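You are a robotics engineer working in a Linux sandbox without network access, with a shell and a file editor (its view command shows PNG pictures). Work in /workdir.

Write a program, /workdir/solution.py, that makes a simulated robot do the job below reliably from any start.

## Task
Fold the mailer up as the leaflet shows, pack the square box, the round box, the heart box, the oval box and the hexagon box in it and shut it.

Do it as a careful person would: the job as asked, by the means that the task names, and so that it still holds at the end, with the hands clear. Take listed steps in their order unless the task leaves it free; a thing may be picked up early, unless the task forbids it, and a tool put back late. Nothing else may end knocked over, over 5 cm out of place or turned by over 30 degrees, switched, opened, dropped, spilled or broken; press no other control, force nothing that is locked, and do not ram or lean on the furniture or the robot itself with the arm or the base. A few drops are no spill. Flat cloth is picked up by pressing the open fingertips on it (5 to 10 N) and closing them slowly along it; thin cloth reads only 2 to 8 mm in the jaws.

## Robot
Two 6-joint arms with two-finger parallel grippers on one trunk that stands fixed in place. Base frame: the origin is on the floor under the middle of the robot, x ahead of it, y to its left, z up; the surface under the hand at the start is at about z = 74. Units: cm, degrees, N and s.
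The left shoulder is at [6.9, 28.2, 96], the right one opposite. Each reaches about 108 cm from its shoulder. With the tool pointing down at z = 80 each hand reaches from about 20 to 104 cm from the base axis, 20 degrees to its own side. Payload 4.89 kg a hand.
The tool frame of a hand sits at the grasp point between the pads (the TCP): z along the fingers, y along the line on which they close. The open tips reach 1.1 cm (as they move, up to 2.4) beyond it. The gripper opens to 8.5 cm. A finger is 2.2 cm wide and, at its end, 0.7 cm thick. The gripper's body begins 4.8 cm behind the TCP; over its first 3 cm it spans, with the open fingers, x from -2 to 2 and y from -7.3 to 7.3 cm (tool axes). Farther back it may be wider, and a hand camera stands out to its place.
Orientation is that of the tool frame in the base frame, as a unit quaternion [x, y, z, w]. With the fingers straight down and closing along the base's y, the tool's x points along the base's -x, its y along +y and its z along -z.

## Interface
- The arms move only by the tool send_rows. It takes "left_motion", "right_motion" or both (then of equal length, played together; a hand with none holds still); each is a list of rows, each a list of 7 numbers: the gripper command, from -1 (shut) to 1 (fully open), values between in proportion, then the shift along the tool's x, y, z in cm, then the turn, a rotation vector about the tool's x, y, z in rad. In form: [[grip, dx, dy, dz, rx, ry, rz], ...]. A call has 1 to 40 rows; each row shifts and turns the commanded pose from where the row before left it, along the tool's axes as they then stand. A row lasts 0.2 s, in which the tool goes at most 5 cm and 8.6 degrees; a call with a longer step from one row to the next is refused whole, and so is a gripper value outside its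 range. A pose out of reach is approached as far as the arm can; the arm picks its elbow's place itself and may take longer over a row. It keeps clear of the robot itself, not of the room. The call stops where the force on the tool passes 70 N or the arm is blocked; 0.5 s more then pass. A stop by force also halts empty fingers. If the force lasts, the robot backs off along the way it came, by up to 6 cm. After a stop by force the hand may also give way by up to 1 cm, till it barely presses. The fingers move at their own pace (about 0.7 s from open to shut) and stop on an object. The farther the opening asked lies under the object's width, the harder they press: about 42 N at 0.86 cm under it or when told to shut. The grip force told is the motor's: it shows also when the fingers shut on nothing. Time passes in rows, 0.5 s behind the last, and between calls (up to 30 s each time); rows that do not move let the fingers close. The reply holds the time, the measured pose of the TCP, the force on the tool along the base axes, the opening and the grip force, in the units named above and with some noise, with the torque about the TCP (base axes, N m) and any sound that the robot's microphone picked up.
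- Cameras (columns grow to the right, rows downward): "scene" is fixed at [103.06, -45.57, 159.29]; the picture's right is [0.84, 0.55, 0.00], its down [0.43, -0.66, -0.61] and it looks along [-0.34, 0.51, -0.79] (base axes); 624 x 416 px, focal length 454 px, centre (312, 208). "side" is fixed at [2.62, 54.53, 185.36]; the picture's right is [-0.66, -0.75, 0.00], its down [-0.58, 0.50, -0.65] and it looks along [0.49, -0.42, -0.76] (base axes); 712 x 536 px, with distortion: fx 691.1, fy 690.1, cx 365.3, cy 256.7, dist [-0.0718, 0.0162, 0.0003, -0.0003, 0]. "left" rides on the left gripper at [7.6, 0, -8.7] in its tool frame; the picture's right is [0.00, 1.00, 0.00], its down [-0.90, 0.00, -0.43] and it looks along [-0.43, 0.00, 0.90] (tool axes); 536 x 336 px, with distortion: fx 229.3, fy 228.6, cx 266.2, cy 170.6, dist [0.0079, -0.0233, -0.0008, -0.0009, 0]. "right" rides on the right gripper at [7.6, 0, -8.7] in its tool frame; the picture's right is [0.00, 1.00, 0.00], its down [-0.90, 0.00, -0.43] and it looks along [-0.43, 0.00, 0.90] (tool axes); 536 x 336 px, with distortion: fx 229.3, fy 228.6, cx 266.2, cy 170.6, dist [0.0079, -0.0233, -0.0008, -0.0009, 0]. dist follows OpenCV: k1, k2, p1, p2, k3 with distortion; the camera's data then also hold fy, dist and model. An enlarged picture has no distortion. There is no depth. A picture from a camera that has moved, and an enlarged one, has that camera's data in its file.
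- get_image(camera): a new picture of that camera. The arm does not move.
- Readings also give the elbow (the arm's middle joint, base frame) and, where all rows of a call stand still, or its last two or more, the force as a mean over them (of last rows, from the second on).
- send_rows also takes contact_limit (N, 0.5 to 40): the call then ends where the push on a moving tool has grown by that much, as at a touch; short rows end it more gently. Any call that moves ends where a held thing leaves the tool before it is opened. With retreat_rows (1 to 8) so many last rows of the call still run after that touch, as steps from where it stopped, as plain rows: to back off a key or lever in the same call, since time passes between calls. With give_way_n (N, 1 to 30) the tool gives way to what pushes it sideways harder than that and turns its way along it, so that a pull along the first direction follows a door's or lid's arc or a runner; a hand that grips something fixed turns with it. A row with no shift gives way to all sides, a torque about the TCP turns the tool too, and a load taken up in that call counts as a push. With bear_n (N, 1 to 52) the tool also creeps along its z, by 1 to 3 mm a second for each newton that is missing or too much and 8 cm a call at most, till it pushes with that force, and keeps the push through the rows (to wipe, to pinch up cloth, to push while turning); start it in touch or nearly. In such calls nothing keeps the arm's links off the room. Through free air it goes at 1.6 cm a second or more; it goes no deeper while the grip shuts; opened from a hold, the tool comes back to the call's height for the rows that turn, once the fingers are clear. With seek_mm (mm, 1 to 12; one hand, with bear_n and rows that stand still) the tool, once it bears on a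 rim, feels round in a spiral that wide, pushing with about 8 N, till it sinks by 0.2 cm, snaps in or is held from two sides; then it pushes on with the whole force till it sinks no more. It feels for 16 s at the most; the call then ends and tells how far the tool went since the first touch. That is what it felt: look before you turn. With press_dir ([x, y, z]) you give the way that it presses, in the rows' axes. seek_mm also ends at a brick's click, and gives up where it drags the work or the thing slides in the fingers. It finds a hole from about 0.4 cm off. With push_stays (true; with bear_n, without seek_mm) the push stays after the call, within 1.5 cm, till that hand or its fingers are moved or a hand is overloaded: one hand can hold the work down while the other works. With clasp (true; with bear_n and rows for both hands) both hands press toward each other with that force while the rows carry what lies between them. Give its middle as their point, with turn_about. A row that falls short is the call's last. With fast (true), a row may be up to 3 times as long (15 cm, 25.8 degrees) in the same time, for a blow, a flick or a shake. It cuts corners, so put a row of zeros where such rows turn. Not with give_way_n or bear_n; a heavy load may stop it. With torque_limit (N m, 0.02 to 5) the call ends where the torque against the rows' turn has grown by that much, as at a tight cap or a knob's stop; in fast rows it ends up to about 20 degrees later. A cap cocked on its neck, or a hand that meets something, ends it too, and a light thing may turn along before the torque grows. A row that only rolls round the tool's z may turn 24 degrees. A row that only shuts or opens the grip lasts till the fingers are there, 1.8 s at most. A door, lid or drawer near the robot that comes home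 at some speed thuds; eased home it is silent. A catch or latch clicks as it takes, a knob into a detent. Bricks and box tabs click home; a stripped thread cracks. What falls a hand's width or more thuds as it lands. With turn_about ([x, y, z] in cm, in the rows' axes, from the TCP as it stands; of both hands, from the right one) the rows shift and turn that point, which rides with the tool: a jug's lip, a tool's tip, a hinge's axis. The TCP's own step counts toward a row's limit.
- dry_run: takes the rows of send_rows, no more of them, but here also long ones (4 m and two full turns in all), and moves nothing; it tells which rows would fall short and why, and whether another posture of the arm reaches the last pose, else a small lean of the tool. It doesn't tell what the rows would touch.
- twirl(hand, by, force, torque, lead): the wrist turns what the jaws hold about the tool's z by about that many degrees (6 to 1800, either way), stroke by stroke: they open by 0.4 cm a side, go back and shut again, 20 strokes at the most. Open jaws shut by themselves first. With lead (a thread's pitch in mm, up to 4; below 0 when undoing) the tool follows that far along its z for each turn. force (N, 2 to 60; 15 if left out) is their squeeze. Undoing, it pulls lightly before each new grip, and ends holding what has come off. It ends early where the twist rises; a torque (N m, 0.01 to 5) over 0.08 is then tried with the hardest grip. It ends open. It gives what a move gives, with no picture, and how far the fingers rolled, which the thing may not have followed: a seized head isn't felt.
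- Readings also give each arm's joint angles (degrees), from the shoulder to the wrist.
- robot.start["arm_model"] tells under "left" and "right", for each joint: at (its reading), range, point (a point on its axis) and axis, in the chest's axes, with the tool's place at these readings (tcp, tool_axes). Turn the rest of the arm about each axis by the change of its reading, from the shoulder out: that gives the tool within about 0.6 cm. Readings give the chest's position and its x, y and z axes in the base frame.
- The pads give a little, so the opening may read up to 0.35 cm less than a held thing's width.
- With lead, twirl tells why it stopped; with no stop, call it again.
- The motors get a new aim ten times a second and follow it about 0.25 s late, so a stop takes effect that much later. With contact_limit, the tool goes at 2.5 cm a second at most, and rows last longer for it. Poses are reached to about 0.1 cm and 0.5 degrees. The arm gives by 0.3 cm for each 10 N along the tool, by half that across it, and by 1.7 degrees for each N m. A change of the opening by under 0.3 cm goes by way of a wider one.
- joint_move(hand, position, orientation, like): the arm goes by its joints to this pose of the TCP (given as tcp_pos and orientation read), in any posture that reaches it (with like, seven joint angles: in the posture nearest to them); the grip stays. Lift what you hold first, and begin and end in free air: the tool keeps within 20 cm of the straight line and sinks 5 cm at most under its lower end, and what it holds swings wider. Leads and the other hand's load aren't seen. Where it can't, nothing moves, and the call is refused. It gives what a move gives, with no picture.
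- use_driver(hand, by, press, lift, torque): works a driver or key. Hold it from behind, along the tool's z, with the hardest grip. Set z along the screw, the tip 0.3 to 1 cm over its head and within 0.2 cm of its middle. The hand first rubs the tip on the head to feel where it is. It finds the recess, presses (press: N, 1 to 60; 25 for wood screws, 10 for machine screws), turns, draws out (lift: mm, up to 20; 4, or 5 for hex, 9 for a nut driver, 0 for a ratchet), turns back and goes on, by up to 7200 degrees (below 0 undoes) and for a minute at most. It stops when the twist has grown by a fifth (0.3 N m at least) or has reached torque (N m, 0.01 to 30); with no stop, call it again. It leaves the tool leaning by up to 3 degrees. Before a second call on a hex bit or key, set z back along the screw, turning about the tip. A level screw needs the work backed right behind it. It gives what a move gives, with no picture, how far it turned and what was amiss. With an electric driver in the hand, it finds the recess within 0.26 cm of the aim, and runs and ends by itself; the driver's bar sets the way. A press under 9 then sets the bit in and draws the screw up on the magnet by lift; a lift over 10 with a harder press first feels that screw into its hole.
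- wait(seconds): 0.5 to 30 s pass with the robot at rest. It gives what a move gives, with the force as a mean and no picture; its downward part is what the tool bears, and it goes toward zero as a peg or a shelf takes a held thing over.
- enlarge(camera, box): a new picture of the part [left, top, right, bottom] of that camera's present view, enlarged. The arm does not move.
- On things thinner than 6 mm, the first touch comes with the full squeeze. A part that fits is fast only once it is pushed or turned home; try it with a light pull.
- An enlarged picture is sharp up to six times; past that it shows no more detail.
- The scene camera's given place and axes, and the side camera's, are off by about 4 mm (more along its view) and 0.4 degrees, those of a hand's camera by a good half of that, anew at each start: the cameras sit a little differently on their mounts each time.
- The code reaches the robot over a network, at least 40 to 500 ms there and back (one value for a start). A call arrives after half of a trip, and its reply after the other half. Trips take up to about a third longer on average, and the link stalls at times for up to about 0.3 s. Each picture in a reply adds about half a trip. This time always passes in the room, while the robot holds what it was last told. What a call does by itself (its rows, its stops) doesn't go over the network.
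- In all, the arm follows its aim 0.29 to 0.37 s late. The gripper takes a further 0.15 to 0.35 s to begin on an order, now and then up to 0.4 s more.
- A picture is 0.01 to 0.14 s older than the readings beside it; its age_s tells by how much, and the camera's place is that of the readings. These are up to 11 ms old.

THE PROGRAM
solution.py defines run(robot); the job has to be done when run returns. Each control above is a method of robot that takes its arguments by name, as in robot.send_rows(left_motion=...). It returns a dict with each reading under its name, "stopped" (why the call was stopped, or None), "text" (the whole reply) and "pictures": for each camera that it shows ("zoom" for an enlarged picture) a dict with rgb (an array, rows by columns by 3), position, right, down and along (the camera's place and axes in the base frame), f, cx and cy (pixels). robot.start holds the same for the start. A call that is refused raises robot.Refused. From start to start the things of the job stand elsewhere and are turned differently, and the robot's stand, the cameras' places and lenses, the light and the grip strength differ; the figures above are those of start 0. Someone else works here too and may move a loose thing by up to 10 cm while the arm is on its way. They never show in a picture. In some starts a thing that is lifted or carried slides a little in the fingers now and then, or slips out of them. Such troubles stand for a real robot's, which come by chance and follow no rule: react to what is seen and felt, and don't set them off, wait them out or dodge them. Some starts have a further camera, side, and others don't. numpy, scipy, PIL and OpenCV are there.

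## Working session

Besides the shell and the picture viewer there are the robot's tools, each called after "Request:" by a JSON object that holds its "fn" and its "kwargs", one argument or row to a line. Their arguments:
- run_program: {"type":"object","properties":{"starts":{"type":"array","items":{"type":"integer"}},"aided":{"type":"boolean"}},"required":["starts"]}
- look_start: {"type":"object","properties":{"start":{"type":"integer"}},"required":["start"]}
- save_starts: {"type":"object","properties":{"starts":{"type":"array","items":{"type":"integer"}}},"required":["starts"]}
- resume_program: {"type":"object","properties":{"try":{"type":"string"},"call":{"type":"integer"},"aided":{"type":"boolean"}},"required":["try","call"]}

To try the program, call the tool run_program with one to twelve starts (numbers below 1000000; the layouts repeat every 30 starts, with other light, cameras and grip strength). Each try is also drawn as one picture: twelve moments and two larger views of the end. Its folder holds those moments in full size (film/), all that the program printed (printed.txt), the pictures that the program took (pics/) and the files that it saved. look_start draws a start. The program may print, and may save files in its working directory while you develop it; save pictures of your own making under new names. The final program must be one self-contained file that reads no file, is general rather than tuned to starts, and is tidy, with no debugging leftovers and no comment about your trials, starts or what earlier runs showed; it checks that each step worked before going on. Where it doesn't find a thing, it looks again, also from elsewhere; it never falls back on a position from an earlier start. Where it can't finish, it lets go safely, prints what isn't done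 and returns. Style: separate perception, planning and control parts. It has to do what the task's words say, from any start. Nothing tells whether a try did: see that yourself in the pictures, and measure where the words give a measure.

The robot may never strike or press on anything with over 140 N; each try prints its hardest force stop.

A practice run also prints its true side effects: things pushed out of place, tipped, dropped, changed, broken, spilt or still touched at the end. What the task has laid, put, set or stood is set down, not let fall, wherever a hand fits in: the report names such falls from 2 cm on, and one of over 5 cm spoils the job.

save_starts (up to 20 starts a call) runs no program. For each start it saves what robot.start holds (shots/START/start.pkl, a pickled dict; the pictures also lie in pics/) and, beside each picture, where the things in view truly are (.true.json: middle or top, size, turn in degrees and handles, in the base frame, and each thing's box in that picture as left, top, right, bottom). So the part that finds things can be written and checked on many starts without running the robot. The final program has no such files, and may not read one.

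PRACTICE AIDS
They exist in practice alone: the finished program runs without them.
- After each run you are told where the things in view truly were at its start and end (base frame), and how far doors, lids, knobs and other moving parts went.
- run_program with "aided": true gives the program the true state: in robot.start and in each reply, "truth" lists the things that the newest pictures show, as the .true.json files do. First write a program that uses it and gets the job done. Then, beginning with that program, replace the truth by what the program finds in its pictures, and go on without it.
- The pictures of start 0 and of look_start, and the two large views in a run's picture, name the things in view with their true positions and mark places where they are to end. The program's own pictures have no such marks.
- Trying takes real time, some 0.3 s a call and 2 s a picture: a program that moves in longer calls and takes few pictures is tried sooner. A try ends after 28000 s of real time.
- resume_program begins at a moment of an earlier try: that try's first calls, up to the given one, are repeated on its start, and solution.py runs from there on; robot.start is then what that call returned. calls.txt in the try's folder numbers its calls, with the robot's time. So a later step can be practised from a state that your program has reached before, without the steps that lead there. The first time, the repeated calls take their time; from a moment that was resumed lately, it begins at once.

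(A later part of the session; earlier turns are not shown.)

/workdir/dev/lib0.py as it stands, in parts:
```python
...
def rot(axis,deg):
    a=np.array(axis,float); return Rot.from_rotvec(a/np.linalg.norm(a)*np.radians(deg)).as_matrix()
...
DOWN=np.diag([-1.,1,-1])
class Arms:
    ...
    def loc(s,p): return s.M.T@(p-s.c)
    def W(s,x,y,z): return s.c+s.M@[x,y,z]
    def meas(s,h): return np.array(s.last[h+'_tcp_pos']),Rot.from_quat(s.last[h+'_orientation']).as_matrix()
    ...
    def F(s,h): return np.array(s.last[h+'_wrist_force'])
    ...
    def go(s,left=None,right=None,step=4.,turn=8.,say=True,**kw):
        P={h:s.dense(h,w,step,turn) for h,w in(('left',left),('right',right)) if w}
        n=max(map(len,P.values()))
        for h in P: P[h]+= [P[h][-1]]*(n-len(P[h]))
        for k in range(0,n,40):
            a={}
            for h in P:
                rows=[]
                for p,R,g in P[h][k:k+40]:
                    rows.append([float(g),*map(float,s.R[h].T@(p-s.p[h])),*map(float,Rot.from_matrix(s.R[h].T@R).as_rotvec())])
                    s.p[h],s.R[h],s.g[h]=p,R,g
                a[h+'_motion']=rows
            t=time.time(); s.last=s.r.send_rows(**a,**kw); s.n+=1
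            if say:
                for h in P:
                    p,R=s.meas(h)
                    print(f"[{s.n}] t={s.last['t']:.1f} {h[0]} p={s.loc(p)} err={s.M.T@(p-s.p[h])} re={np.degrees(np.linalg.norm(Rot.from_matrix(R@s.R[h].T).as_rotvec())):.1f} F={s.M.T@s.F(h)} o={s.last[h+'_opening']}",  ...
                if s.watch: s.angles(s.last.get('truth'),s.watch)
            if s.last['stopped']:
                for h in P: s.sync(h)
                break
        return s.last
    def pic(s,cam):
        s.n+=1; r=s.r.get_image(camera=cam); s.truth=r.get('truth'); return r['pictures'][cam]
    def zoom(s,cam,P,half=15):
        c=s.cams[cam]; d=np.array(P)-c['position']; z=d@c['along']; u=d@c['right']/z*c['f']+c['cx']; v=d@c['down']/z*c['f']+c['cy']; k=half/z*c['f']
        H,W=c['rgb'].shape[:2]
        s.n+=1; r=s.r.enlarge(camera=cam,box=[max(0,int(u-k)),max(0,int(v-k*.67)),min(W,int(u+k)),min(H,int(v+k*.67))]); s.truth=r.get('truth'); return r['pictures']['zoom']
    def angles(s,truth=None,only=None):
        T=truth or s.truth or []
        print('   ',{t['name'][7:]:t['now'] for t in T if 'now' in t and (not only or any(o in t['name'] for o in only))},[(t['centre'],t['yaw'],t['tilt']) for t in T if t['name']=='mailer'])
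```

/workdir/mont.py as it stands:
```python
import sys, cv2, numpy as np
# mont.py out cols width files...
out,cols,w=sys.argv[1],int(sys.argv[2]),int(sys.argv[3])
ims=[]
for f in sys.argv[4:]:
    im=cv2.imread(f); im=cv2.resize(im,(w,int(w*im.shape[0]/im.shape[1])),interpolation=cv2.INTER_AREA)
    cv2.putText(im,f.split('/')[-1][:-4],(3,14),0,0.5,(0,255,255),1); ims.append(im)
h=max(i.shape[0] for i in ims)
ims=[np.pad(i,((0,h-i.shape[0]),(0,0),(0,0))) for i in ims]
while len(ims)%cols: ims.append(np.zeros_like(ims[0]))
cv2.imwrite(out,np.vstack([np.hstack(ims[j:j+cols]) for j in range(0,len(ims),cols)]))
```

Request:
{"fn": "resume_program", "kwargs": {
  "try": "006_start5",
  "call": 18,
  "aided": true
}}

```text
start 5: the program ran to its end; ended at 90 s after 25 calls; force stops 0; side effects: none; picture: runs/007_start5/film.png
truly, at the start (base frame, cm): mailer middle [73.7, -2.5, 74.1], turned 0.0 degrees; square box middle [66.2, -36.5, 75.5], turned -59.0 degrees; mailer inside top [73.7, -2.3, 74.3], turned 0.0 degrees; round box middle [92.2, 17.1, 75.5], turned 73.0 degrees; heart box middle [89.2, -29.6, 75.3], turned 21.0 degrees; oval box middle [83.8, 35.6, 75.4], turned -90.0 degrees; hexagon box middle [74.8, -29.4, 75.5], turned 115.0 degrees; mailer left lid wing middle [63.5, 15.7, 74.1], turned to 0.0 degrees (shut 90.0, open 0.0); mailer lid flap middle [73.7, 23.7, 74.1], turned to 0.0 degrees (shut 90.0, open 0.0); mailer lid middle [73.7, 15.5, 74.1], turned to 0.0 degrees (shut 90.0, open 0.0); mailer left back ear middle [62.5, 6.7, 74.1], turned to 0.0 degrees (shut 90.0, open 0.0); mailer inner wall middle [73.7, -16.4, 74.1], turned to 0.0 degrees (shut 90.0, open 0.0); mailer wall top middle [73.7, -14.1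, 74.1], turned to -0.0 degrees (shut 90.0, open 0.0); mailer back wall middle [73.7, 6.8, 74.1], turned to -0.0 degrees (shut 90.0, open 0.0); mailer front wall middle [73.7, -11.7, 74.1], turned to -0.0 degrees (shut 90.0, open 0.0); mailer left front ear middle [62.5, -11.8, 74.1], turned to -0.0 degrees (shut 90.0, open 0.0)
truly, at the end (base frame, cm): mailer middle [73.8, -2.5, 74.2], turned -1.0 degrees; square box middle [66.2, -36.5, 75.5], turned -59.0 degrees; mailer inside top [73.8, -2.4, 74.3], turned -1.0 degrees; round box middle [92.2, 17.1, 75.5], turned 73.0 degrees; heart box middle [89.2, -29.6, 75.3], turned 21.0 degrees; oval box middle [83.8, 35.6, 75.4], turned -90.0 degrees; hexagon box middle [74.8, -29.4, 75.5], turned 115.0 degrees; mailer inner wall middle [73.7, -16.5, 74.2], turned to -0.0 degrees (shut 90.0, open 0.0); mailer left front ear middle [62.6, -11.8, 74.2], turned to -0.0 degrees (shut 90.0, open 0.0); mailer wall top middle [73.7, -14.2, 74.2], turned to -0.0 degrees (shut 90.0, open 0.0); mailer front wall middle [73.8, -11.8, 74.2], turned to 0.0 degrees (shut 90.0, open 0.0); mailer right front ear middle [83.7, -12.0, 76.0], turned to -0.0 degrees (shut 90.0, open 0.0); mailer left side middle [62.6, -2.4, 74.2], turned to 0.2 degrees (shut 90.0, open 0.0); mailer left back ear middle [62.7, 6.7, 74.2], turned to 0.2 degrees (shut 90.0, open 0.0); mailer left lid wing middle [63.8, 15.7, 74.2], turned to -0.0 degrees (shut 90.0, open 0.0); mailer back wall middle [73.9, 6.7, 74.2], turned to 0.0 degrees (shut 90.0, open 0.0)
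truly, parts that move: mailer left lid wing turns from 90 (shut) to 0 (open) degrees: 0 at the start, 0 to 0 on the way, -0 at the end; mailer lid flap turns from 90 (shut) to 0 (open) degrees: 0 at the start, 0 to 0 on the way, 0 at the end; mailer lid turns from 90 (shut) to 0 (open) degrees: 0 at the start, -0.1 to 0 on the way, -0.1 at the end; mailer left back ear turns from 90 (shut) to 0 (open) degrees: 0 at the start, 0 to 0.2 on the way, 0.2 at the end; mailer inner wall turns from 90 (shut) to 0 (open) degrees: 0 at the start, 0 to 0 on the way, -0 at the end; mailer wall top turns from 90 (shut) to 0 (open) degrees: -0 at the start, -0 to -0 on the way, -0 at the end; mailer back wall turns from 90 (shut) to 0 (open) degrees: -0 at the start, -0 to 0.2 on the way, 0 at the end; mailer front wall turns from 90 (shut) to 0 (open) degrees: -0 at the start, -0 to -0 on the way, 0 at the end
[3] t=34.6 r p=[13.01 -1.85  4.77] err=[ 0.29  0.15 -0.03] re=0.3 F=[ 3.4 -0.1 -1.4] o=0.0 
    {'right side': 49.4} [([73.8, -2.6, 74.1], 0.0, 0)]
[4] t=36.6 r p=[12.15 -1.87  5.38] err=[0.36 0.13 0.18] re=0.4 F=[ 4.7 -0.6  2.1] o=0.0 
    {'right side': 63.9} [([73.8, -2.6, 74.1], 0.0, 0)]
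[5] t=38.8 r p=[10.72 -1.83  5.59] err=[0.32 0.17 0.19] re=0.3 F=[ 3.2 -0.3  1.6] o=0.0 
    {'right side': 85.2} [([73.8, -2.6, 74.1], 0.0, 0)]
[6] t=40.8 r p=[10.69 -1.81  5.74] err=[ 0.29  0.19 -0.01] re=0.2 F=[ 2.6  1.2 -0.8] o=0.0 
    {'right side': 85.9} [([73.8, -2.6, 74.1], 0.0, 0)]
[7] t=43.2 r p=[13.64 -1.8   5.36] err=[ 0.14  0.2  -0.04] re=0.0 F=[ 1.1 -0.2 -0.3] o=0.0 
    {'right side': 45.3} [([73.8, -2.6, 74.1], 0.0, 0)]
[8] t=46.6 r p=[ 9.78 -1.88  5.82] err=[0.21 0.12 0.14] re=0.3 F=[3.  0.3 1.8] o=0.0 
    {'right side': 100.3} [([73.8, -2.6, 74.1], 0.0, 0)]
[9] t=49.2 r p=[13.53 -1.88  5.46] err=[0.03 0.12 0.06] re=0.0 F=[-0.3  0.6  1. ] o=0.0 
    {'right side': 51.5} [([73.8, -2.6, 74.1], 0.0, 0)]
[10] t=53.1 r p=[ 9.02 -1.92  5.45] err=[0.24 0.08 0.05] re=0.2 F=[ 3.  -0.5  0. ] o=0.0 
    {'right side': 115.6} [([73.8, -2.6, 74.1], 0.0, 0)]
[11] t=61.9 r p=[ 9.02 -1.92  5.45] err=[0.24 0.08 0.05] re=0.2 F=[ 3.6 -1.1  0.2] o=0.0 
    {'right side': 115.8} [([73.8, -2.6, 74.1], 0.0, 0)]
[12] t=64.9 r p=[13.6  -1.95  5.43] err=[0.1  0.05 0.03] re=0.0 F=[-0.2 -1.  -0.5] o=0.0 
    {'right side': 67.8} [([73.9, -2.6, 74.1], 0.0, 0)]
[13] t=68.7 r p=[ 9.05 -1.88  5.42] err=[0.74 0.12 0.32] re=0.3 F=[ 4.5 -0.2  0.3] o=0.0 
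    {'right side': 115.8} [([73.9, -2.6, 74.1], 0.0, 0)]
[14] t=71.9 r p=[14.14 -1.87  5.73] err=[0.64 0.13 0.33] re=0.0 F=[0.6 0.7 0.7] o=0.0 
    {'right side': 68.0} [([73.9, -2.6, 74.1], -1.0, 0)]
[16] t=79.6 l p=[-8.85 12.43 34.11] err=[-0.05 -0.07  0.11] re=0.3 F=[0.3 0.1 0. ] o=8.53 
[16] t=79.6 r p=[ -8.08 -19.44  26.42] err=[0.72 0.06 0.42] re=0.1 F=[ 0.6  0.5 -0.1] o=0.0 
    {} [([73.8, -2.5, 74.2], -1.0, 0)]
(array([ 65.71, -21.94, 100.43]), array([[-0., -1.,  0.],
       [-1.,  0.,  0.],
       [-0.,  0., -1.]]))
(array([ 65.71, -21.94, 100.42]), array([[-0., -1.,  0.],
       [-1.,  0.,  0.],
       [-0.,  0., -1.]]))
(array([ 65.59, -21.88, 100.32]), array([[-1.,  0.,  0.],
       [ 0.,  1.,  0.],
       [-0.,  0., -1.]]))
```

```bash
cd /workdir; ls runs/007_start5/pics | grep png; cat > tmp2.py <<'E'
import json, numpy as np, cv2, glob
fs=sorted(glob.glob('runs/007_start5/pics/*_left.png'))[-3:]
outs=[]
for f,(p,e) in zip(fs,[([65.71,-21.94,100.43],[1,0,0]),([65.71,-21.94,100.42],[1,0,0]),([65.59,-21.88,100.32],[1,0,0])]):
  for g in (f,):
    g=sorted(x for x in glob.glob('runs/007_start5/pics/*_zoom.png') if x<f)[-1]
    c=json.load(open(g[:-3]+'json')); im=cv2.imread(g)
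    S=22
    u,v=np.meshgrid(np.arange(-10,10,1/S),np.arange(20,-4,-1/S))
    P=np.array(p)+u[...,None]*np.array(e)+v[...,None]*[0,0,1]-c['position']
    z=P@c['along']; x=P@c['right']/z*c['f']+c['cx']; y=P@c['down']/z*c['f']+c['cy']
    o=cv2.remap(im,x.astype('f4')-.5,y.astype('f4')-.5,cv2.INTER_CUBIC)
    o=(255*(o/255.)**.6).astype('u1')
    for k in range(-10,11,2): cv2.line(o,((k+10)*S,0),((k+10)*S,2000),(0,120,120)); cv2.putText(o,str(k),((k+10)*S-8,12),0,.4,(0,255,255))
    for k in range(-4,20,2): cv2.line(o,(0,(20-k)*S),(1200,(20-k)*S),(0,120,120)); cv2.putText(o,str(k),(2,(20-k)*S+4),0,.4,(0,255,255))
    outs.append(o)
cv2.imwrite('pics/m.png',np.hstack(outs))
E
python3 tmp2.py
```

```text
023_right.png
024_right.png
050_zoom.png
051_left.png
054_zoom.png
055_left.png
057_zoom.png
058_left.png
```

View /workdir/pics/m.png

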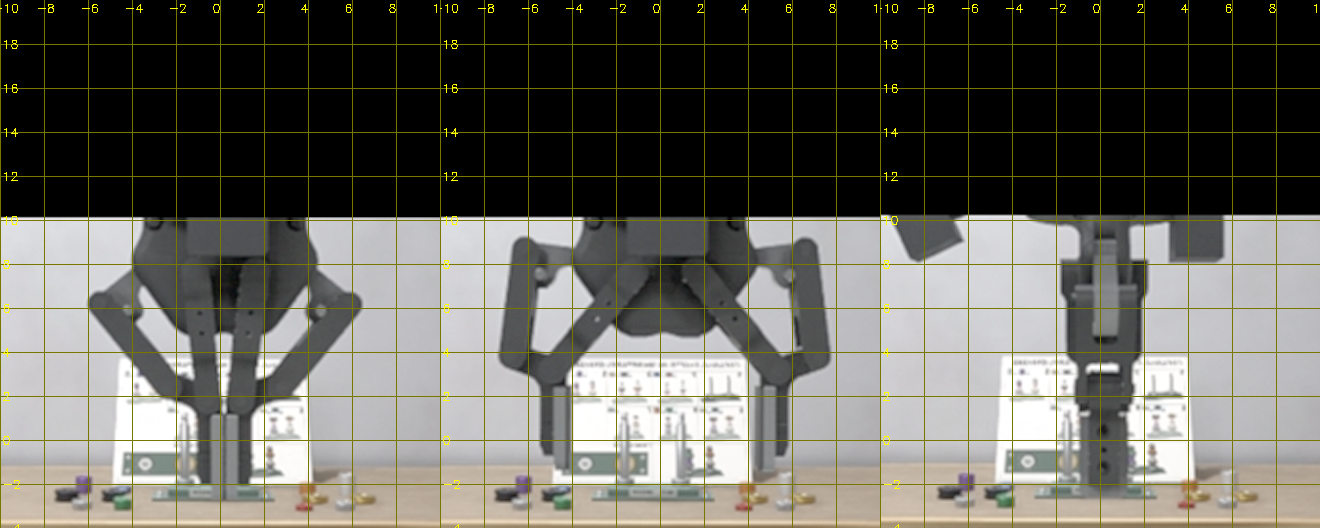

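```bash
cd /workdir; python3 - <<'E'
s=open('dev/lib0.py').read()
s=s.replace("if not l.startswith(('left','right','t:','chest'))]","if not l.startswith(('left_','right_','t:','chest','left joints allow','right joints allow'))]").replace("l[:150]","l[:260]")
s=s.replace("[(t['centre'],t['yaw'],t['tilt']) for t in T if t['name']=='mailer'])","[(s.loc(np.array(t['centre'])),t['yaw'],t['tilt']) for t in T if t['name']=='mailer'])")
open('dev/lib0.py','w').write(s)
E
cat > dev/e3.py <<'E'
def run(robot):
    A=Arms(robot)
    A.c=np.array([73.8,-2.5,74]); M=A.M=rot(Z,0); W=A.W
    A.go(left=[(W(-2,3,6),),(W(-5,4,3.5),rot(X,-20)@DOWN)],say=0)
    A.go(left=[(W(-5,4,1.3),),(None,),(None,)],step=.5)
    A.pic('right')
    A.watch=['right side']
    T=2.4
    def P(th,h,dx=0):  # finger face touching edge
        t=np.radians(th); return (W(9.15+4.1*np.cos(t)+.15*np.sin(t)+1.1+dx,-2,h+T),)
    A.go(right=[(W(15,-2,T+.15),)],step=1,say=0)
    A.go(right=[P(22,.15),P(35,1.1),P(45,1.8),P(55,2.4),P(70,2.8),P(90,3)],step=.4,say=0)
    def Q(th,r=3.2):
        t=np.radians(th); return (W(9.15+r*np.cos(t)+.15*np.sin(t)+1.1-.25,-2,.15+r*np.sin(t)-.15*np.cos(t)+T),)
    for th,hold in ((100,0),(100,0),(100,10),(100,30),(120,0),(120,10),(135,0),(135,10),(150,0),(165,0)):
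        A.go(right=[Q(90)]+[Q(a) for a in range(100,th+1,5)],step=.6,say=0)
        if hold: A.last=robot.wait(seconds=hold)
        a=[t['now'] for t in A.last['truth'] if t['name']=='mailer right side']; F=A.F('right')
        A.go(right=[Q(a) for a in range(th-10,90,-10)]+[(W(13,-2,3.3+T),)],step=1,say=0)
        b=[t['now'] for t in A.last['truth'] if t['name']=='mailer right side']
        A.last=robot.wait(seconds=3)
        print(th,hold,a,F,b,[t['now'] for t in A.last['truth'] if t['name']=='mailer right side'])
    A.last=robot.wait(seconds=30); A.angles(A.last['truth'])
E
cat dev/lib0.py dev/e3.py > solution.py
```

```text
(no output)
```

Request:
{"fn": "resume_program", "kwargs": {
  "try": "006_start5",
  "call": 18,
  "aided": true
}}

```text
start 5: the program ran to its end; ended at 219 s after 40 calls; force stops 0; side effects: mailer is still touched; picture: runs/008_start5/film.png
truly, at the start (base frame, cm): mailer middle [73.7, -2.5, 74.1], turned 0.0 degrees; square box middle [66.2, -36.5, 75.5], turned -59.0 degrees; mailer inside top [73.7, -2.3, 74.3], turned 0.0 degrees; round box middle [92.2, 17.1, 75.5], turned 73.0 degrees; heart box middle [89.2, -29.6, 75.3], turned 21.0 degrees; oval box middle [83.8, 35.6, 75.4], turned -90.0 degrees; hexagon box middle [74.8, -29.4, 75.5], turned 115.0 degrees; mailer left lid wing middle [63.5, 15.7, 74.1], turned to 0.0 degrees (shut 90.0, open 0.0); mailer lid flap middle [73.7, 23.7, 74.1], turned to 0.0 degrees (shut 90.0, open 0.0); mailer lid middle [73.7, 15.5, 74.1], turned to 0.0 degrees (shut 90.0, open 0.0); mailer left back ear middle [62.5, 6.7, 74.1], turned to 0.0 degrees (shut 90.0, open 0.0); mailer inner wall middle [73.7, -16.4, 74.1], turned to 0.0 degrees (shut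 90.0, open 0.0); mailer wall top middle [73.7, -14.1, 74.1], turned to -0.0 degrees (shut 90.0, open 0.0); mailer back wall middle [73.7, 6.8, 74.1], turned to -0.0 degrees (shut 90.0, open 0.0); mailer front wall middle [73.7, -11.7, 74.1], turned to -0.0 degrees (shut 90.0, open 0.0); mailer left front ear middle [62.5, -11.8, 74.1], turned to -0.0 degrees (shut 90.0, open 0.0)
truly, at the end (base frame, cm): mailer middle [73.7, -2.6, 74.1], turned 0.0 degrees; square box middle [66.2, -36.5, 75.5], turned -59.0 degrees; mailer inside top [73.7, -2.4, 74.3], turned 0.0 degrees; round box middle [92.2, 17.1, 75.5], turned 73.0 degrees; heart box middle [89.2, -29.6, 75.3], turned 21.0 degrees; oval box middle [83.8, 35.6, 75.4], turned -90.0 degrees; mailer right side middle [83.1, -2.7, 76.2], turned to 82.2 degrees (shut 90.0, open 0.0); mailer back wall middle [73.8, 6.6, 74.1], turned to 0.3 degrees (shut 90.0, open 0.0); mailer left side middle [62.5, -2.5, 74.2], turned to 0.6 degrees (shut 90.0, open 0.0); mailer left back ear middle [62.6, 6.6, 74.2], turned to 1.0 degrees (shut 90.0, open 0.0); mailer right front ear middle [83.5, -12.0, 76.1], turned to -11.2 degrees (shut 90.0, open 0.0); mailer right back ear middle [83.7, 6.4, 76.1], turned to -11.2 degrees (shut 90.0, open 0.0); mailer front wall middle [73.6, -11.8, 74.2], turned to 0.1 degrees (shut 90.0, open 0.0); mailer lid middle [73.9, 15.3, 74.2], turned to -0.3 degrees (shut 90.0, open 0.0); mailer left lid wing middle [63.6, 15.7, 74.2], turned to 0.0 degrees (shut 90.0, open 0.0); mailer left front ear middle [62.4, -11.9, 74.2], turned to -0.0 degrees (shut 90.0, open 0.0)
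truly, parts that move: mailer left lid wing turns from 90 (shut) to 0 (open) degrees: 0 at the start, 0 to 0 on the way, 0 at the end; mailer lid flap turns from 90 (shut) to 0 (open) degrees: 0 at the start, 0 to 0 on the way, 0 at the end; mailer lid turns from 90 (shut) to 0 (open) degrees: 0 at the start, -0.3 to 0 on the way, -0.3 at the end; mailer left back ear turns from 90 (shut) to 0 (open) degrees: 0 at the start, 0 to 1 on the way, 1 at the end; mailer inner wall turns from 90 (shut) to 0 (open) degrees: 0 at the start, 0 to 0 on the way, 0 at the end; mailer wall top turns from 90 (shut) to 0 (open) degrees: -0 at the start, -0 to -0 on the way, 0 at the end; mailer back wall turns from 90 (shut) to 0 (open) degrees: -0 at the start, -0 to 0.3 on the way, 0.3 at the end; mailer front wall turns from 90 (shut) to 0 (open) degrees: -0 at the start, -0 to 0.2 on the way, 0.1 at the end
[2] t=32.7 l p=[-4.8   4.24  2.5 ] err=[0.2  0.24 1.2 ] re=0.9 F=[-11.6   4.9  52.9] o=0.0 
100 0 [93.4] [ 4.2 -0.7 -2.1] [45.5] [45.5]
100 0 [45.5] [-0.2  0.2  0.6] [45.5] [45.5]
100 10 [45.5] [0.4 0.  0.3] [45.5] [45.5]
100 30 [45.4] [ 0.1 -0.5  0. ] [45.4] [45.4]
120 0 [45.4] [ 0.1  0.2 -0.6] [45.4] [45.4]
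120 10 [45.1] [-0.6 -0.2  0. ] [45.1] [45.1]
135 0 [119.3] [-9.1 -2.  23.5] [46.9] [46.9]
135 10 [123.5] [-9.9 -1.5 20.8] [58.1] [58.2]
150 0 [139.5] [ 7.4 -0.3  6.2] [77.7] [77.7]
165 0 [145.9] [10.9  1.7 14.1] [82.2] [82.2]
    {'right side': 82.2, 'back wall': 0.3, 'left side': 0.6, 'left back ear': 1.0, 'right front ear': -11.2, 'right back ear': -11.2, 'front wall': 0.1, 'lid': -0.3, 'left lid wing': 0.0, 'left front ear': -0.0} [(array([-0.1, -0.1,  0.1]), 0.0, 0)]
```

```bash
cd /workdir; cat > dev/e3.py <<'E'
def run(robot):
    A=Arms(robot)
    A.c=np.array([73.8,-2.5,74]); M=A.M=rot(Z,0); W=A.W
    A.go(left=[(W(-2,3,6),),(W(-5,4,3.5),rot(X,-20)@DOWN)],say=0)
    A.go(left=[(W(-5,4,1.7),),(None,),(None,)],step=.5)
    A.pic('right')
    T=2.4
    def P(th,h,dx=0):  # finger face touching edge
        t=np.radians(th); return (W(9.15+4.1*np.cos(t)+.15*np.sin(t)+1.1+dx,-2,h+T),)
    A.go(right=[(W(15,-2,T+.15),)],step=1,say=0)
    A.go(right=[P(22,.15),P(35,1.1),P(45,1.8),P(55,2.4),P(70,2.8),P(90,3)],step=.4,say=0)
    def Q(th,r=3.2):
        t=np.radians(th); return (W(9.15+r*np.cos(t)+.15*np.sin(t)+1.1-.25,-2,.15+r*np.sin(t)-.15*np.cos(t)+T),)
    an=lambda:[t['now'] for t in A.last['truth'] if t['name'] in('mailer right side','mailer right front ear')]
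    for i,(th,hold) in enumerate(((100,0),(100,0),(100,3),(100,10),(100,30),(120,0),(120,10),(120,30),(135,0),(135,10),(135,30))):
        A.go(right=([P(45,1.5),P(55,2.3),P(70,2.8)] if i else [])+[Q(90)]+[Q(a) for a in range(100,th+1,5)],step=1,say=0)
        if hold: A.last=robot.wait(seconds=hold)
        a=an(); F=A.F('right')
        A.go(right=[Q(a) for a in range(th-10,90,-10)]+[(W(14,-2,3.1+T),),(W(14.5,-2,1.5+T),)],step=1.5,say=0)
        b=an()
        A.last=robot.wait(seconds=2)
        print(th,hold,a,F,b,an())
    A.last=robot.wait(seconds=30); A.angles(A.last['truth'])
E
cat dev/lib0.py dev/e3.py > solution.py
```

```text
(no output)
```

Request:
{"fn": "resume_program", "kwargs": {
  "try": "006_start5",
  "call": 18,
  "aided": true
}}

```text
start 5: the program ran to its end; ended at 282 s after 46 calls; force stops 0; side effects: mailer is still touched; picture: runs/009_start5/film.png
truly, at the start (base frame, cm): mailer middle [73.7, -2.5, 74.1], turned 0.0 degrees; square box middle [66.2, -36.5, 75.5], turned -59.0 degrees; mailer inside top [73.7, -2.3, 74.3], turned 0.0 degrees; round box middle [92.2, 17.1, 75.5], turned 73.0 degrees; heart box middle [89.2, -29.6, 75.3], turned 21.0 degrees; oval box middle [83.8, 35.6, 75.4], turned -90.0 degrees; hexagon box middle [74.8, -29.4, 75.5], turned 115.0 degrees; mailer left lid wing middle [63.5, 15.7, 74.1], turned to 0.0 degrees (shut 90.0, open 0.0); mailer lid flap middle [73.7, 23.7, 74.1], turned to 0.0 degrees (shut 90.0, open 0.0); mailer lid middle [73.7, 15.5, 74.1], turned to 0.0 degrees (shut 90.0, open 0.0); mailer left back ear middle [62.5, 6.7, 74.1], turned to 0.0 degrees (shut 90.0, open 0.0); mailer inner wall middle [73.7, -16.4, 74.1], turned to 0.0 degrees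 (shut 90.0, open 0.0); mailer wall top middle [73.7, -14.1, 74.1], turned to -0.0 degrees (shut 90.0, open 0.0); mailer back wall middle [73.7, 6.8, 74.1], turned to -0.0 degrees (shut 90.0, open 0.0); mailer front wall middle [73.7, -11.7, 74.1], turned to -0.0 degrees (shut 90.0, open 0.0); mailer left front ear middle [62.5, -11.8, 74.1], turned to -0.0 degrees (shut 90.0, open 0.0)
truly, at the end (base frame, cm): mailer middle [73.5, -2.6, 74.1], turned -1.0 degrees; square box middle [66.2, -36.5, 75.5], turned -59.0 degrees; mailer inside top [73.5, -2.4, 74.3], turned -1.0 degrees; round box middle [92.2, 17.1, 75.5], turned 73.0 degrees; heart box middle [89.2, -29.6, 75.3], turned 21.0 degrees; oval box middle [83.8, 35.6, 75.4], turned -90.0 degrees; mailer right side middle [83.2, -2.7, 76.2], turned to 76.3 degrees (shut 90.0, open 0.0); mailer back wall middle [73.7, 6.6, 74.1], turned to 0.3 degrees (shut 90.0, open 0.0); mailer left side middle [62.3, -2.4, 74.2], turned to 0.5 degrees (shut 90.0, open 0.0); mailer left back ear middle [62.5, 6.8, 74.2], turned to 0.8 degrees (shut 90.0, open 0.0); mailer right front ear middle [83.0, -12.1, 76.1], turned to -0.0 degrees (shut 90.0, open 0.0); mailer right back ear middle [83.3, 6.4, 76.1], turned to 0.1 degrees (shut 90.0, open 0.0); mailer front wall middle [73.4, -11.8, 74.2], turned to 0.1 degrees (shut 90.0, open 0.0); mailer lid middle [73.8, 15.3, 74.2], turned to -0.3 degrees (shut 90.0, open 0.0); mailer left front ear middle [62.2, -11.8, 74.2], turned to -0.0 degrees (shut 90.0, open 0.0); mailer left lid wing middle [63.6, 15.8, 74.2], turned to 0.0 degrees (shut 90.0, open 0.0)
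truly, parts that move: mailer left lid wing turns from 90 (shut) to 0 (open) degrees: 0 at the start, 0 to 0 on the way, 0 at the end; mailer lid flap turns from 90 (shut) to 0 (open) degrees: 0 at the start, 0 to 0 on the way, 0 at the end; mailer lid turns from 90 (shut) to 0 (open) degrees: 0 at the start, -0.3 to 0 on the way, -0.3 at the end; mailer left back ear turns from 90 (shut) to 0 (open) degrees: 0 at the start, 0 to 0.8 on the way, 0.8 at the end; mailer inner wall turns from 90 (shut) to 0 (open) degrees: 0 at the start, 0 to 0 on the way, 0 at the end; mailer wall top turns from 90 (shut) to 0 (open) degrees: -0 at the start, -0 to -0 on the way, -0 at the end; mailer back wall turns from 90 (shut) to 0 (open) degrees: -0 at the start, -0 to 0.3 on the way, 0.3 at the end; mailer front wall turns from 90 (shut) to 0 (open) degrees: -0 at the start, -0 to 0.1 on the way, 0.1 at the end
[2] t=32.5 l p=[-4.81  4.26  2.51] err=[0.19 0.26 0.81] re=0.8 F=[-10.4   4.4  44.5] o=0.0 
100 0 [93.1, -0.0] [ 3.7  0.8 -0.8] [45.0, -0.0] [45.0, -0.0]
100 0 [92.8, -0.0] [4.2 0.9 0.6] [47.3, -0.0] [47.3, -0.0]
100 3 [94.6, -0.0] [ 3.4  0.  -0.7] [53.3, -0.0] [53.3, -0.0]
100 10 [93.6, -0.0] [ 2.7 -0.6  1.1] [54.0, -0.0] [54.0, -0.0]
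100 30 [94.0, -0.0] [ 3.8 -0.1  1. ] [54.5, -0.0] [54.5, -0.0]
120 0 [114.4, -0.0] [3.  2.2 0.7] [59.7, -0.0] [59.7, -0.0]
120 10 [113.1, -0.0] [ 2.1 -0.7  1.4] [66.0, -0.0] [66.0, -0.0]
120 30 [113.7, -0.0] [ 2.5 -0.1  2.5] [66.7, -0.0] [66.7, -0.0]
135 0 [127.3, -0.0] [1.5 1.3 2.8] [70.0, -0.0] [70.0, -0.0]
135 10 [128.8, -0.0] [2.1 2.  1.2] [76.3, -0.0] [76.3, -0.0]
135 30 [128.2, -0.0] [ 2.  -0.1  3.1] [76.3, -0.0] [76.3, -0.0]
    {'right side': 76.3, 'back wall': 0.3, 'left side': 0.5, 'left back ear': 0.8, 'right front ear': -0.0, 'right back ear': 0.1, 'front wall': 0.1, 'lid': -0.3, 'left front ear': -0.0, 'left lid wing': 0.0} [(array([-0.3, -0.1,  0.1]), -1.0, 0)]
```

```bash
cd /workdir; cat > dev/lib1.py <<'E'
TIP=2.39; HW=1.1
sind=lambda a:np.sin(np.radians(a)); cosd=lambda a:np.cos(np.radians(a))
V=lambda *a:np.array(a,float)
class Job(Arms):
    def setup(s):
        s.cams={k:v for k,v in s.r.start['pictures'].items()}
        s.LID,s.FRONT='left','right'
    def locate(s,cam=None):
        if cam: s.pic(cam); T=s.truth
        else: T=s.last['truth']
        T={t['name']:t for t in T}
        m=T['mailer']; s.c=V(*m['centre'][:2],74); yaw=m['yaw']
        for n in('mailer lid','mailer back wall','mailer front wall','mailer wall top'):
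            if n in T and abs(T[n]['now'])<60:
                d=np.array(T[n]['centre'][:2])-s.c[:2]
                if np.hypot(*d)>15: yaw=np.degrees(np.arctan2(d[1],d[0]))-90; break
        s.M=rot(Z,yaw); print('located',s.c,yaw)
    def ori(s,cam,lean=None,deg=0):
        x=V(cam[0],cam[1],0); x/=np.linalg.norm(x); z=-Z
        if deg:
            Q=rot(np.cross(Z,V(lean[0],lean[1],0)),deg); x,z=Q@x,Q@z
        x,z=s.M@x,s.M@z
        return np.c_[x,np.cross(z,x),z]
    def at(s,q,R,pt=(0,0,TIP),g=None): return (s.W(*q)-R@np.array(pt,float),R,g)
    def mv(s,h,way,**kw): return s.go(**{h:way},**kw)
    def still(s,h,n=2,**kw): return s.mv(h,[(None,)]*n,**kw)
    def tip(s,h): p,R=s.meas(h); return s.loc(p+R@[0,0,TIP])
    def up(s,h,z=9):
        q=s.loc(s.p[h]+s.R[h]@[0,0,TIP]); return (s.p[h]+Z*max(0,z-q[2]),)
    def hold(s,h,xy,side,deg=25,z=.3,press=.9):
        R=s.ori((0,side),(0,side),deg); pt=(HW,0,TIP)
        s.mv(h,[s.up(h),s.at((*xy,9),R,pt,-1),s.at((*xy,z+1),R,pt)],say=0)
        s.mv(h,[s.at((*xy,z-press),R,pt),(None,),(None,)],step=.7)
    def lift(s,h,H,n,L,cam,top=48,pre=11):
        H,n=V(*H,0),V(*n,0); R=s.ori(cam); e=lambda r,z: s.at(H+n*(r+HW)+Z*z,R)
        s.mv(h,[s.up(h),e(L+.9,9)[:2]+(-1,),e(L+.9,1)],say=0)
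        s.mv(h,[e(L+.7,-.05),e(L+.2,-.05),e(L-.3,-.05),(None,),(None,)],step=.5)
        r=L-.3
        for i in range(3):
            f=s.F(h)@s.M@n
            if abs(f-pre)<3: break
            r+=np.clip((f-pre)/38,-.3,.3); s.mv(h,[e(r,-.05),(None,),(None,)])
        s.mv(h,[e(r*cosd(a),.0+r*sind(a)) for a in np.linspace(0,top,9)]+[(None,)]*6,step=.4)
        s.mv(h,[e(L+.5,r*sind(top)),e(L+.5,.2)],step=1.5)
    def fold(s,h,H,n,L,cam,deg,hold=4,a0=22):
        H,n=V(*H,0),V(*n,0); R=s.ori(cam); e=lambda r,z: s.at(H+n*(r+HW-.2)+Z*z,R)
        P=lambda a,z: e(L*cosd(a)+.15*sind(a),z)
        r=L-.8
        Q=lambda a: e(r*cosd(a)+.15*sind(a),.15+r*sind(a)-.15*cosd(a))
        way=[P(a0,.2),P(35,.27*L),P(45,.44*L),P(55,.58*L),P(70,.68*L)]+[Q(a) for a in np.linspace(90,deg,int((deg-90)/8)+2)]
        s.mv(h,way+[(None,)]*int(hold*5),step=.5)
        s.mv(h,[Q(a) for a in np.linspace(deg,90,4)]+[e(L*.6,L-.6),e(L*.6+.5,L+2)],step=1)
    def ear(s,h,sx,sy,deg=138,hold=4):
        R=s.ori((0,sy)); H=V(sx*9.65,sy*6.85,0); r=3.7
        def e(a,r=r):
            u=V(-sx*sind(a),sy*cosd(a),0); n=V(sx*cosd(a),sy*sind(a),0)
            return s.at(H+u*r+n*.15+V(np.sign(n[0])*.9*min(1,abs(n[0])*3),np.sign(n[1])*HW*min(1,abs(n[1])*3),0)+Z*1.6,R)
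        p=e(0); o=s.M@V(sx*1.5,0,0)
        s.mv(h,[s.up(h),(p[0]+o+Z*7.4,R,-1),(p[0]+o,)],say=0)
        s.mv(h,[e(a) for a in np.linspace(0,deg,15)]+[(None,)]*int(hold*5),step=1)
        s.mv(h,[e(a) for a in np.linspace(deg,65,5)],step=1.5,say=0)
        s.mv(h,[s.up(h)],say=1)
E
cat > dev/e4.py <<'E'
def run(robot):
    A=Job(robot); A.setup(); A.locate()
    L,F=A.LID,A.FRONT
    A.mv(F,[A.at((3,-3,18),A.ori((-1,0)))],say=0); A.locate(F)
    A.mv(F,[A.at((15,-3,12),A.ori((-1,0)))],say=0)
    A.hold(L,(0,5.5),1)
    A.watch=['side','ear']
    for sx in(1,-1):
        A.lift(F,(sx*9.15,-2),(sx,0),4.1,(-1,0))
        A.fold(F,(sx*9.15,-2),(sx,0),4.1,(-1,0),134)
    A.pic('scene'); A.angles()
    A.pic(F); A.angles()
    for sx in(-1,1): A.ear(F,sx,-1)
    A.mv(L,[A.up(L),A.at((0,16,12),A.ori((0,1)))],say=0)
    A.hold(F,(0,-5),-1)
    for sx in(-1,1): A.ear(L,sx,1)
    A.mv(F,[A.up(F),A.at((0,-17,12),A.ori((0,-1)))],say=0)
    A.pic(F); A.angles()
    A.zoom('scene',A.W(0,0,2),22); A.angles()
E
cat dev/lib0.py dev/lib1.py dev/e4.py > solution.py
```

```text
(no output)
```

Request:
{"fn": "run_program", "kwargs": {
  "starts": [5],
  "aided": true
}}

```text
start 5: the program ran to its end; ended at 122 s after 43 calls; force stops 0; side effects: none; picture: runs/010_start5/film.png
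truly, at the start (base frame, cm): mailer middle [73.7, -2.5, 74.1], turned 0.0 degrees; square box middle [66.2, -36.5, 75.5], turned -59.0 degrees; mailer inside top [73.7, -2.3, 74.3], turned 0.0 degrees; round box middle [92.2, 17.1, 75.5], turned 73.0 degrees; heart box middle [89.2, -29.6, 75.3], turned 21.0 degrees; oval box middle [83.8, 35.6, 75.4], turned -90.0 degrees; hexagon box middle [74.8, -29.4, 75.5], turned 115.0 degrees; mailer left lid wing middle [63.5, 15.7, 74.1], turned to 0.0 degrees (shut 90.0, open 0.0); mailer lid flap middle [73.7, 23.7, 74.1], turned to 0.0 degrees (shut 90.0, open 0.0); mailer lid middle [73.7, 15.5, 74.1], turned to 0.0 degrees (shut 90.0, open 0.0); mailer left back ear middle [62.5, 6.7, 74.1], turned to 0.0 degrees (shut 90.0, open 0.0); mailer inner wall middle [73.7, -16.4, 74.1], turned to 0.0 degrees (shut 90.0, open 0.0); mailer wall top middle [73.7, -14.1, 74.1], turned to -0.0 degrees (shut 90.0, open 0.0); mailer back wall middle [73.7, 6.8, 74.1], turned to -0.0 degrees (shut 90.0, open 0.0); mailer front wall middle [73.7, -11.7, 74.1], turned to -0.0 degrees (shut 90.0, open 0.0); mailer left front ear middle [62.5, -11.8, 74.1], turned to -0.0 degrees (shut 90.0, open 0.0)
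truly, at the end (base frame, cm): mailer middle [74.1, -2.4, 74.1], turned 1.0 degrees; square box middle [66.2, -36.5, 75.5], turned -59.0 degrees; mailer inside top [74.1, -2.2, 74.3], turned 1.0 degrees; round box middle [92.2, 17.1, 75.5], turned 73.0 degrees; heart box middle [89.2, -29.6, 75.3], turned 21.0 degrees; oval box middle [83.8, 35.6, 75.4], turned -90.0 degrees; hexagon box middle [74.8, -29.4, 75.5], turned 115.0 degrees; mailer right back ear middle [81.4, 5.1, 76.7], turned to 76.8 degrees (shut 90.0, open 0.0); mailer back wall middle [74.0, 6.9, 74.2], turned to 0.0 degrees (shut 90.0, open 0.0); mailer right side middle [83.7, -2.3, 76.2], turned to 76.1 degrees (shut 90.0, open 0.0); mailer right lid wing middle [84.1, 15.9, 74.2], turned to -0.0 degrees (shut 90.0, open 0.0); mailer inner wall middle [74.2, -16.3, 74.2], turned to 0.0 degrees (shut 90.0, open 0.0); mailer wall top middle [74.2, -14.0, 74.2], turned to 0.0 degrees (shut 90.0, open 0.0); mailer lid middle [73.9, 15.6, 74.2], turned to -0.0 degrees (shut 90.0, open 0.0); mailer front wall middle [74.2, -11.6, 74.2], turned to 0.0 degrees (shut 90.0, open 0.0); mailer right front ear middle [81.4, -9.8, 76.7], turned to 73.8 degrees (shut 90.0, open 0.0)
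truly, parts that move: mailer left lid wing turns from 90 (shut) to 0 (open) degrees: 0 at the start, 0 to 0 on the way, -0 at the end; mailer lid flap turns from 90 (shut) to 0 (open) degrees: 0 at the start, 0 to 0 on the way, 0 at the end; mailer lid turns from 90 (shut) to 0 (open) degrees: 0 at the start, -0.2 to 0 on the way, -0 at the end; mailer left back ear turns from 90 (shut) to 0 (open) degrees: 0 at the start, 0 to 0.2 on the way, 0.2 at the end; mailer inner wall turns from 90 (shut) to 0 (open) degrees: 0 at the start, 0 to 0 on the way, 0 at the end; mailer wall top turns from 90 (shut) to 0 (open) degrees: -0 at the start, -0 to -0 on the way, 0 at the end; mailer back wall turns from 90 (shut) to 0 (open) degrees: -0 at the start, -0 to 0.2 on the way, 0 at the end; mailer front wall turns from 90 (shut) to 0 (open) degrees: -0 at the start, -0 to -0 on the way, 0 at the end
1] o=0.0 
    {'left front ear': 0.0, 'left side': 0.1, 'right back ear': -0.2, 'right side': 77.0, 'left back ear': 0.2} [(array([0.4, 0.1, 0.1]), 1.0, 0)]
[25] t=71.5 r p=[-7.23 -9.65 11.45] err=[ 0.03 -0.    0.06] re=0.2 F=[ 0.4  0.  -0.4] o=0.0 
    {'right back ear': -0.2, 'right side': 77.0, 'left front ear': 0.0, 'left back ear': 0.2, 'left side': 0.1} [(array([0.4, 0.1, 0.1]), 1.0, 0)]
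[27] t=82.0 r p=[ 6.17 -5.32  4.05] err=[ 0.01 -0.02  0.06] re=0.2 F=[-0.5  0.2  1.4] o=0.0 
    {'right front ear': 129.2, 'right side': 75.7, 'right back ear': -0.2, 'left back ear': 0.2, 'left side': 0.1} [(array([0.4, 0.1, 0.1]), 1.0, 0)]
[29] t=85.0 r p=[ 7.39 -9.64 11.4 ] err=[0.13 0.01 0.01] re=0.2 F=[ 0.1 -0.5  0. ] o=0.0 
    {'right front ear': 73.9, 'right back ear': -0.2, 'right side': 75.7, 'left back ear': 0.2, 'left side': 0.1} [(array([0.4, 0.1, 0.1]), 1.0, 0)]
[32] t=91.2 r p=[ 0.03 -5.07  2.88] err=[ 0.03 -0.06  0.85] re=0.5 F=[-5.2 -0.5 18.6] o=0.0 
    {'right front ear': 73.8, 'right side': 75.7, 'left front ear': 0.0, 'left side': 0.1} [(array([0.4, 0.2, 0.1]), 1.0, 0)]
[34] t=101.5 l p=[-6.2   5.36  4.06] err=[-0.04  0.06  0.07] re=0.3 F=[ 0.2 -0.5 -0.1] o=0.0 
    {'left back ear': 0.2, 'right front ear': 73.8, 'left side': 0.1, 'right side': 75.7, 'left front ear': 0.0} [(array([0.4, 0.2, 0.1]), 1.0, 0)]
[36] t=104.5 l p=[-7.12  9.79 11.44] err=[0.14 0.14 0.05] re=0.3 F=[-0.7  0.2 -0.5] o=0.0 
    {'right front ear': 73.8, 'right side': 75.7, 'left front ear': 0.0, 'left back ear': 0.2, 'left side': 0.1} [(array([0.4, 0.2, 0.1]), 1.0, 0)]
[38] t=115.0 l p=[6.03 5.3  4.01] err=[-0.13 -0.    0.02] re=0.3 F=[-0.3  0.8  0.3] o=0.0 
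    {'right back ear': 134.1, 'right side': 76.8, 'right front ear': 73.8, 'left front ear': 0.0, 'left side': 0.1} [(array([0.4, 0.2, 0.1]), 1.0, 0)]
[40] t=118.9 l p=[ 7.08  9.78 11.29] err=[-0.18  0.13 -0.1 ] re=0.3 F=[0.1 0.2 0.2] o=0.0 
    {'right front ear': 73.8, 'right back ear': 76.8, 'right side': 76.1, 'left front ear': 0.0, 'left side': 0.1} [(array([0.4, 0.2, 0.1]), 1.0, 0)]
    {'right back ear': 76.8, 'back wall': 0.0, 'right side': 76.1, 'right lid wing': -0.0, 'inner wall': 0.0, 'wall top': 0.0, 'lid': -0.0, 'front wall': 0.0, 'right front ear': 73.8} [(array([0.4, 0.1, 0.1]), 1.0, 0)]
    {'right back ear': 76.8, 'back wall': 0.0, 'right side': 76.1, 'right lid wing': -0.0, 'inner wall': 0.0, 'wall top': 0.0, 'lid': -0.0, 'front wall': 0.0, 'right front ear': 73.8} [(array([0.4, 0.1, 0.1]), 1.0, 0)]
```

```bash
cd /workdir; head -c 4000 runs/010_start5/printed.txt; python3 mont.py pics/m.png 2 624 $(ls runs/010_start5/pics/*.png | tail -4)
```

```text
located [73.7 -2.5 74. ] 0.0
located [73.7 -2.5 74. ] 0.0
[5] t=10.1 l p=[-0.18  5.52  2.87] err=[-0.18  0.01  0.84] re=0.3 F=[-4.5  1.4 18.2] o=0.0 
[7] t=13.9 r p=[14.28 -2.05  2.49] err=[ 0.23 -0.05  0.15] re=0.6 F=[ 8.4 -1.5 -0.8] o=0.0 
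    {'right side': 1.4, 'right front ear': -0.0, 'right back ear': 0.1, 'left back ear': 0.1, 'left side': 0.1} [(array([0. , 0. , 0.1]), 0.0, 0)]
[8] t=17.7 r p=[12.7  -1.91  5.22] err=[-0.09  0.09  0.01] re=0.1 F=[ 0.   0.4 -0.8] o=0.0 
    {'right side': 9.0, 'right front ear': -0.0, 'left back ear': 0.1, 'right back ear': 0.1, 'left side': 0.1} [(array([-0.1,  0. ,  0.1]), -1.0, 0)]
[9] t=19.3 r p=[14.74 -2.    2.67] err=[-0.11  0.    0.08] re=0.1 F=[0.3 0.1 1.2] o=0.0 
    {'right side': 9.0, 'right front ear': -0.0, 'right back ear': 0.1, 'left back ear': 0.1, 'left side': 0.1} [(array([0. , 0. , 0.1]), -1.0, 0)]
[10] t=28.1 r p=[ 7.77 -2.03  5.16] err=[-0.1  -0.03  0.14] re=0.3 F=[ 3.  -0.3  1.9] o=0.0 
    {'right side': 133.5, 'right front ear': -0.0, 'right back ear': -0.3, 'left back ear': 0.1, 'left side': 0.1} [(array([-0.1,  0. ,  0.1]), -1.0, 0)]
[11] t=29.1 r p=[ 7.77 -2.03  5.16] err=[-0.1  -0.03  0.14] re=0.3 F=[ 3.6 -0.1  1.2] o=0.0 
    {'right side': 133.6, 'right front ear': -0.0, 'right back ear': -0.3, 'left back ear': 0.1, 'left side': 0.1} [(array([-0.1,  0. ,  0.1]), -1.0, 0)]
[12] t=32.9 r p=[12.94 -2.04  8.54] err=[-0.07 -0.04  0.05] re=0.1 F=[ 0.4 -0.1 -0.2] o=0.0 
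    {'right side': 77.0, 'right back ear': -0.3, 'right front ear': -0.0, 'left back ear': 0.1, 'left side': 0.1} [(array([-0.1,  0. ,  0.1]), -1.0, 0)]
[14] t=38.1 r p=[-14.24  -2.05   2.4 ] err=[-0.19 -0.05  0.06] re=0.4 F=[-9.3 -1.1  6.8] o=0.0 
    {'left side': 0.0, 'left front ear': 0.0, 'right back ear': -0.3, 'right side': 77.0, 'left back ear': 0.1} [(array([0.1, 0.1, 0.1]), -1.0, 0)]
[15] t=41.9 r p=[-12.74  -1.93   5.22] err=[0.05 0.07 0.01] re=0.1 F=[0.6 0.7 0.7] o=0.0 
    {'left side': 0.3, 'left front ear': 0.0, 'right back ear': -0.3, 'right side': 77.0, 'left back ear': 0.1} [(array([0.2, 0.1, 0.1]), -1.0, 0)]
[16] t=43.5 r p=[-14.73  -1.91   2.61] err=[0.12 0.09 0.02] re=0.1 F=[ 0.3 -0.5  0.3] o=0.0 
    {'left side': 0.3, 'left front ear': 0.0, 'right back ear': -0.3, 'right side': 77.0, 'left back ear': 0.1} [(array([0.2, 0.1, 0.1]), -1.0, 0)]
[17] t=52.4 r p=[-7.88 -2.01  4.99] err=[-0.01 -0.01 -0.03] re=0.1 F=[0.1 0.1 0.1] o=0.0 
    {'left side': 0.1, 'left front ear': 0.0, 'right back ear': -0.3, 'right side': 77.0, 'left back ear': 0.1} [(array([0.5, 0.2, 0.1]), 1.0, 0)]
[18] t=53.4 r p=[-7.88 -2.01  4.99] err=[-0.01 -0.01 -0.03] re=0.1 F=[ 0.5 -0.1 -0.3] o=0.0 
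    {'left side': 0.1, 'left front ear': 0.0, 'right back ear': -0.3, 'right side': 77.0, 'left back ear': 0.1} [(array([0.5, 0.2, 0.1]), 1.0, 0)]
[19] t=56.2 r p=[-13.02  -2.06   8.46] err=[-0.01 -0.06 -0.03] re=0.1 F=[-0.4  0.5  0.9] o=0.0 
    {'left side': 0.1, 'right back ear': -0.3, 'right side': 77.0, 'left front ear': 0.0, 'left back ear': 0.1} [(array([0.4, 0.2, 0.1]), 1.0, 0)]
    {'back wall': 0.2, 'left side': 0.1, 'right back ear': -0.3, 'right side': 77.0, 'left front ear': 0.0, 'left back ear': 0.1, 'lid': -0.2, 'front wall': -0.0, 'left lid wing': -0.0} [(array([0.4, 0.1, 0.1]), 1.0, 0)]
    {'back wall': 0.2, 'left side': 0.1, 'right back ear': -0.3, 'right side': 77.0, 'left front ear': 0.0, 'left back ear': 0.1, 'lid': -0.2, 'front wall': -0.0, 'left lid wing': -0.0} [(array([0.4, 0.1, 0.1]), 1.0, 0)]
[23] t=68.5 r p=[-6.16 -5.43  4.05] err=[ 0.   -0.13  0.06] re=0.2 F=[ 0.6 -0.1  0.1] o=0.0 
    {'left front ear': 0.0, 'left side': 0.1, 'right back ear': -0.2, 'right side': 77.0, 'left back ear': 0.2} [(array([0.4, 0.1, 0.1]), 1.0, 0)]
[25] t=71.5 r p=[-7.23 -9.65 11.45] err=[ 0.03 -0.    0.06] re=0.2 F=[ 0.4  0.  -0.4] o=0.0 
    {'right back ear': -0.2, 'right side': 77.0, 'left front ear': 0.0, 'left back ear': 0.2, 'left side': 0.1} [(array([0.4, 0.1, 0.1]), 1.0, 0)]
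[27] t=82.0 r p=[ 6.17 -5.
```

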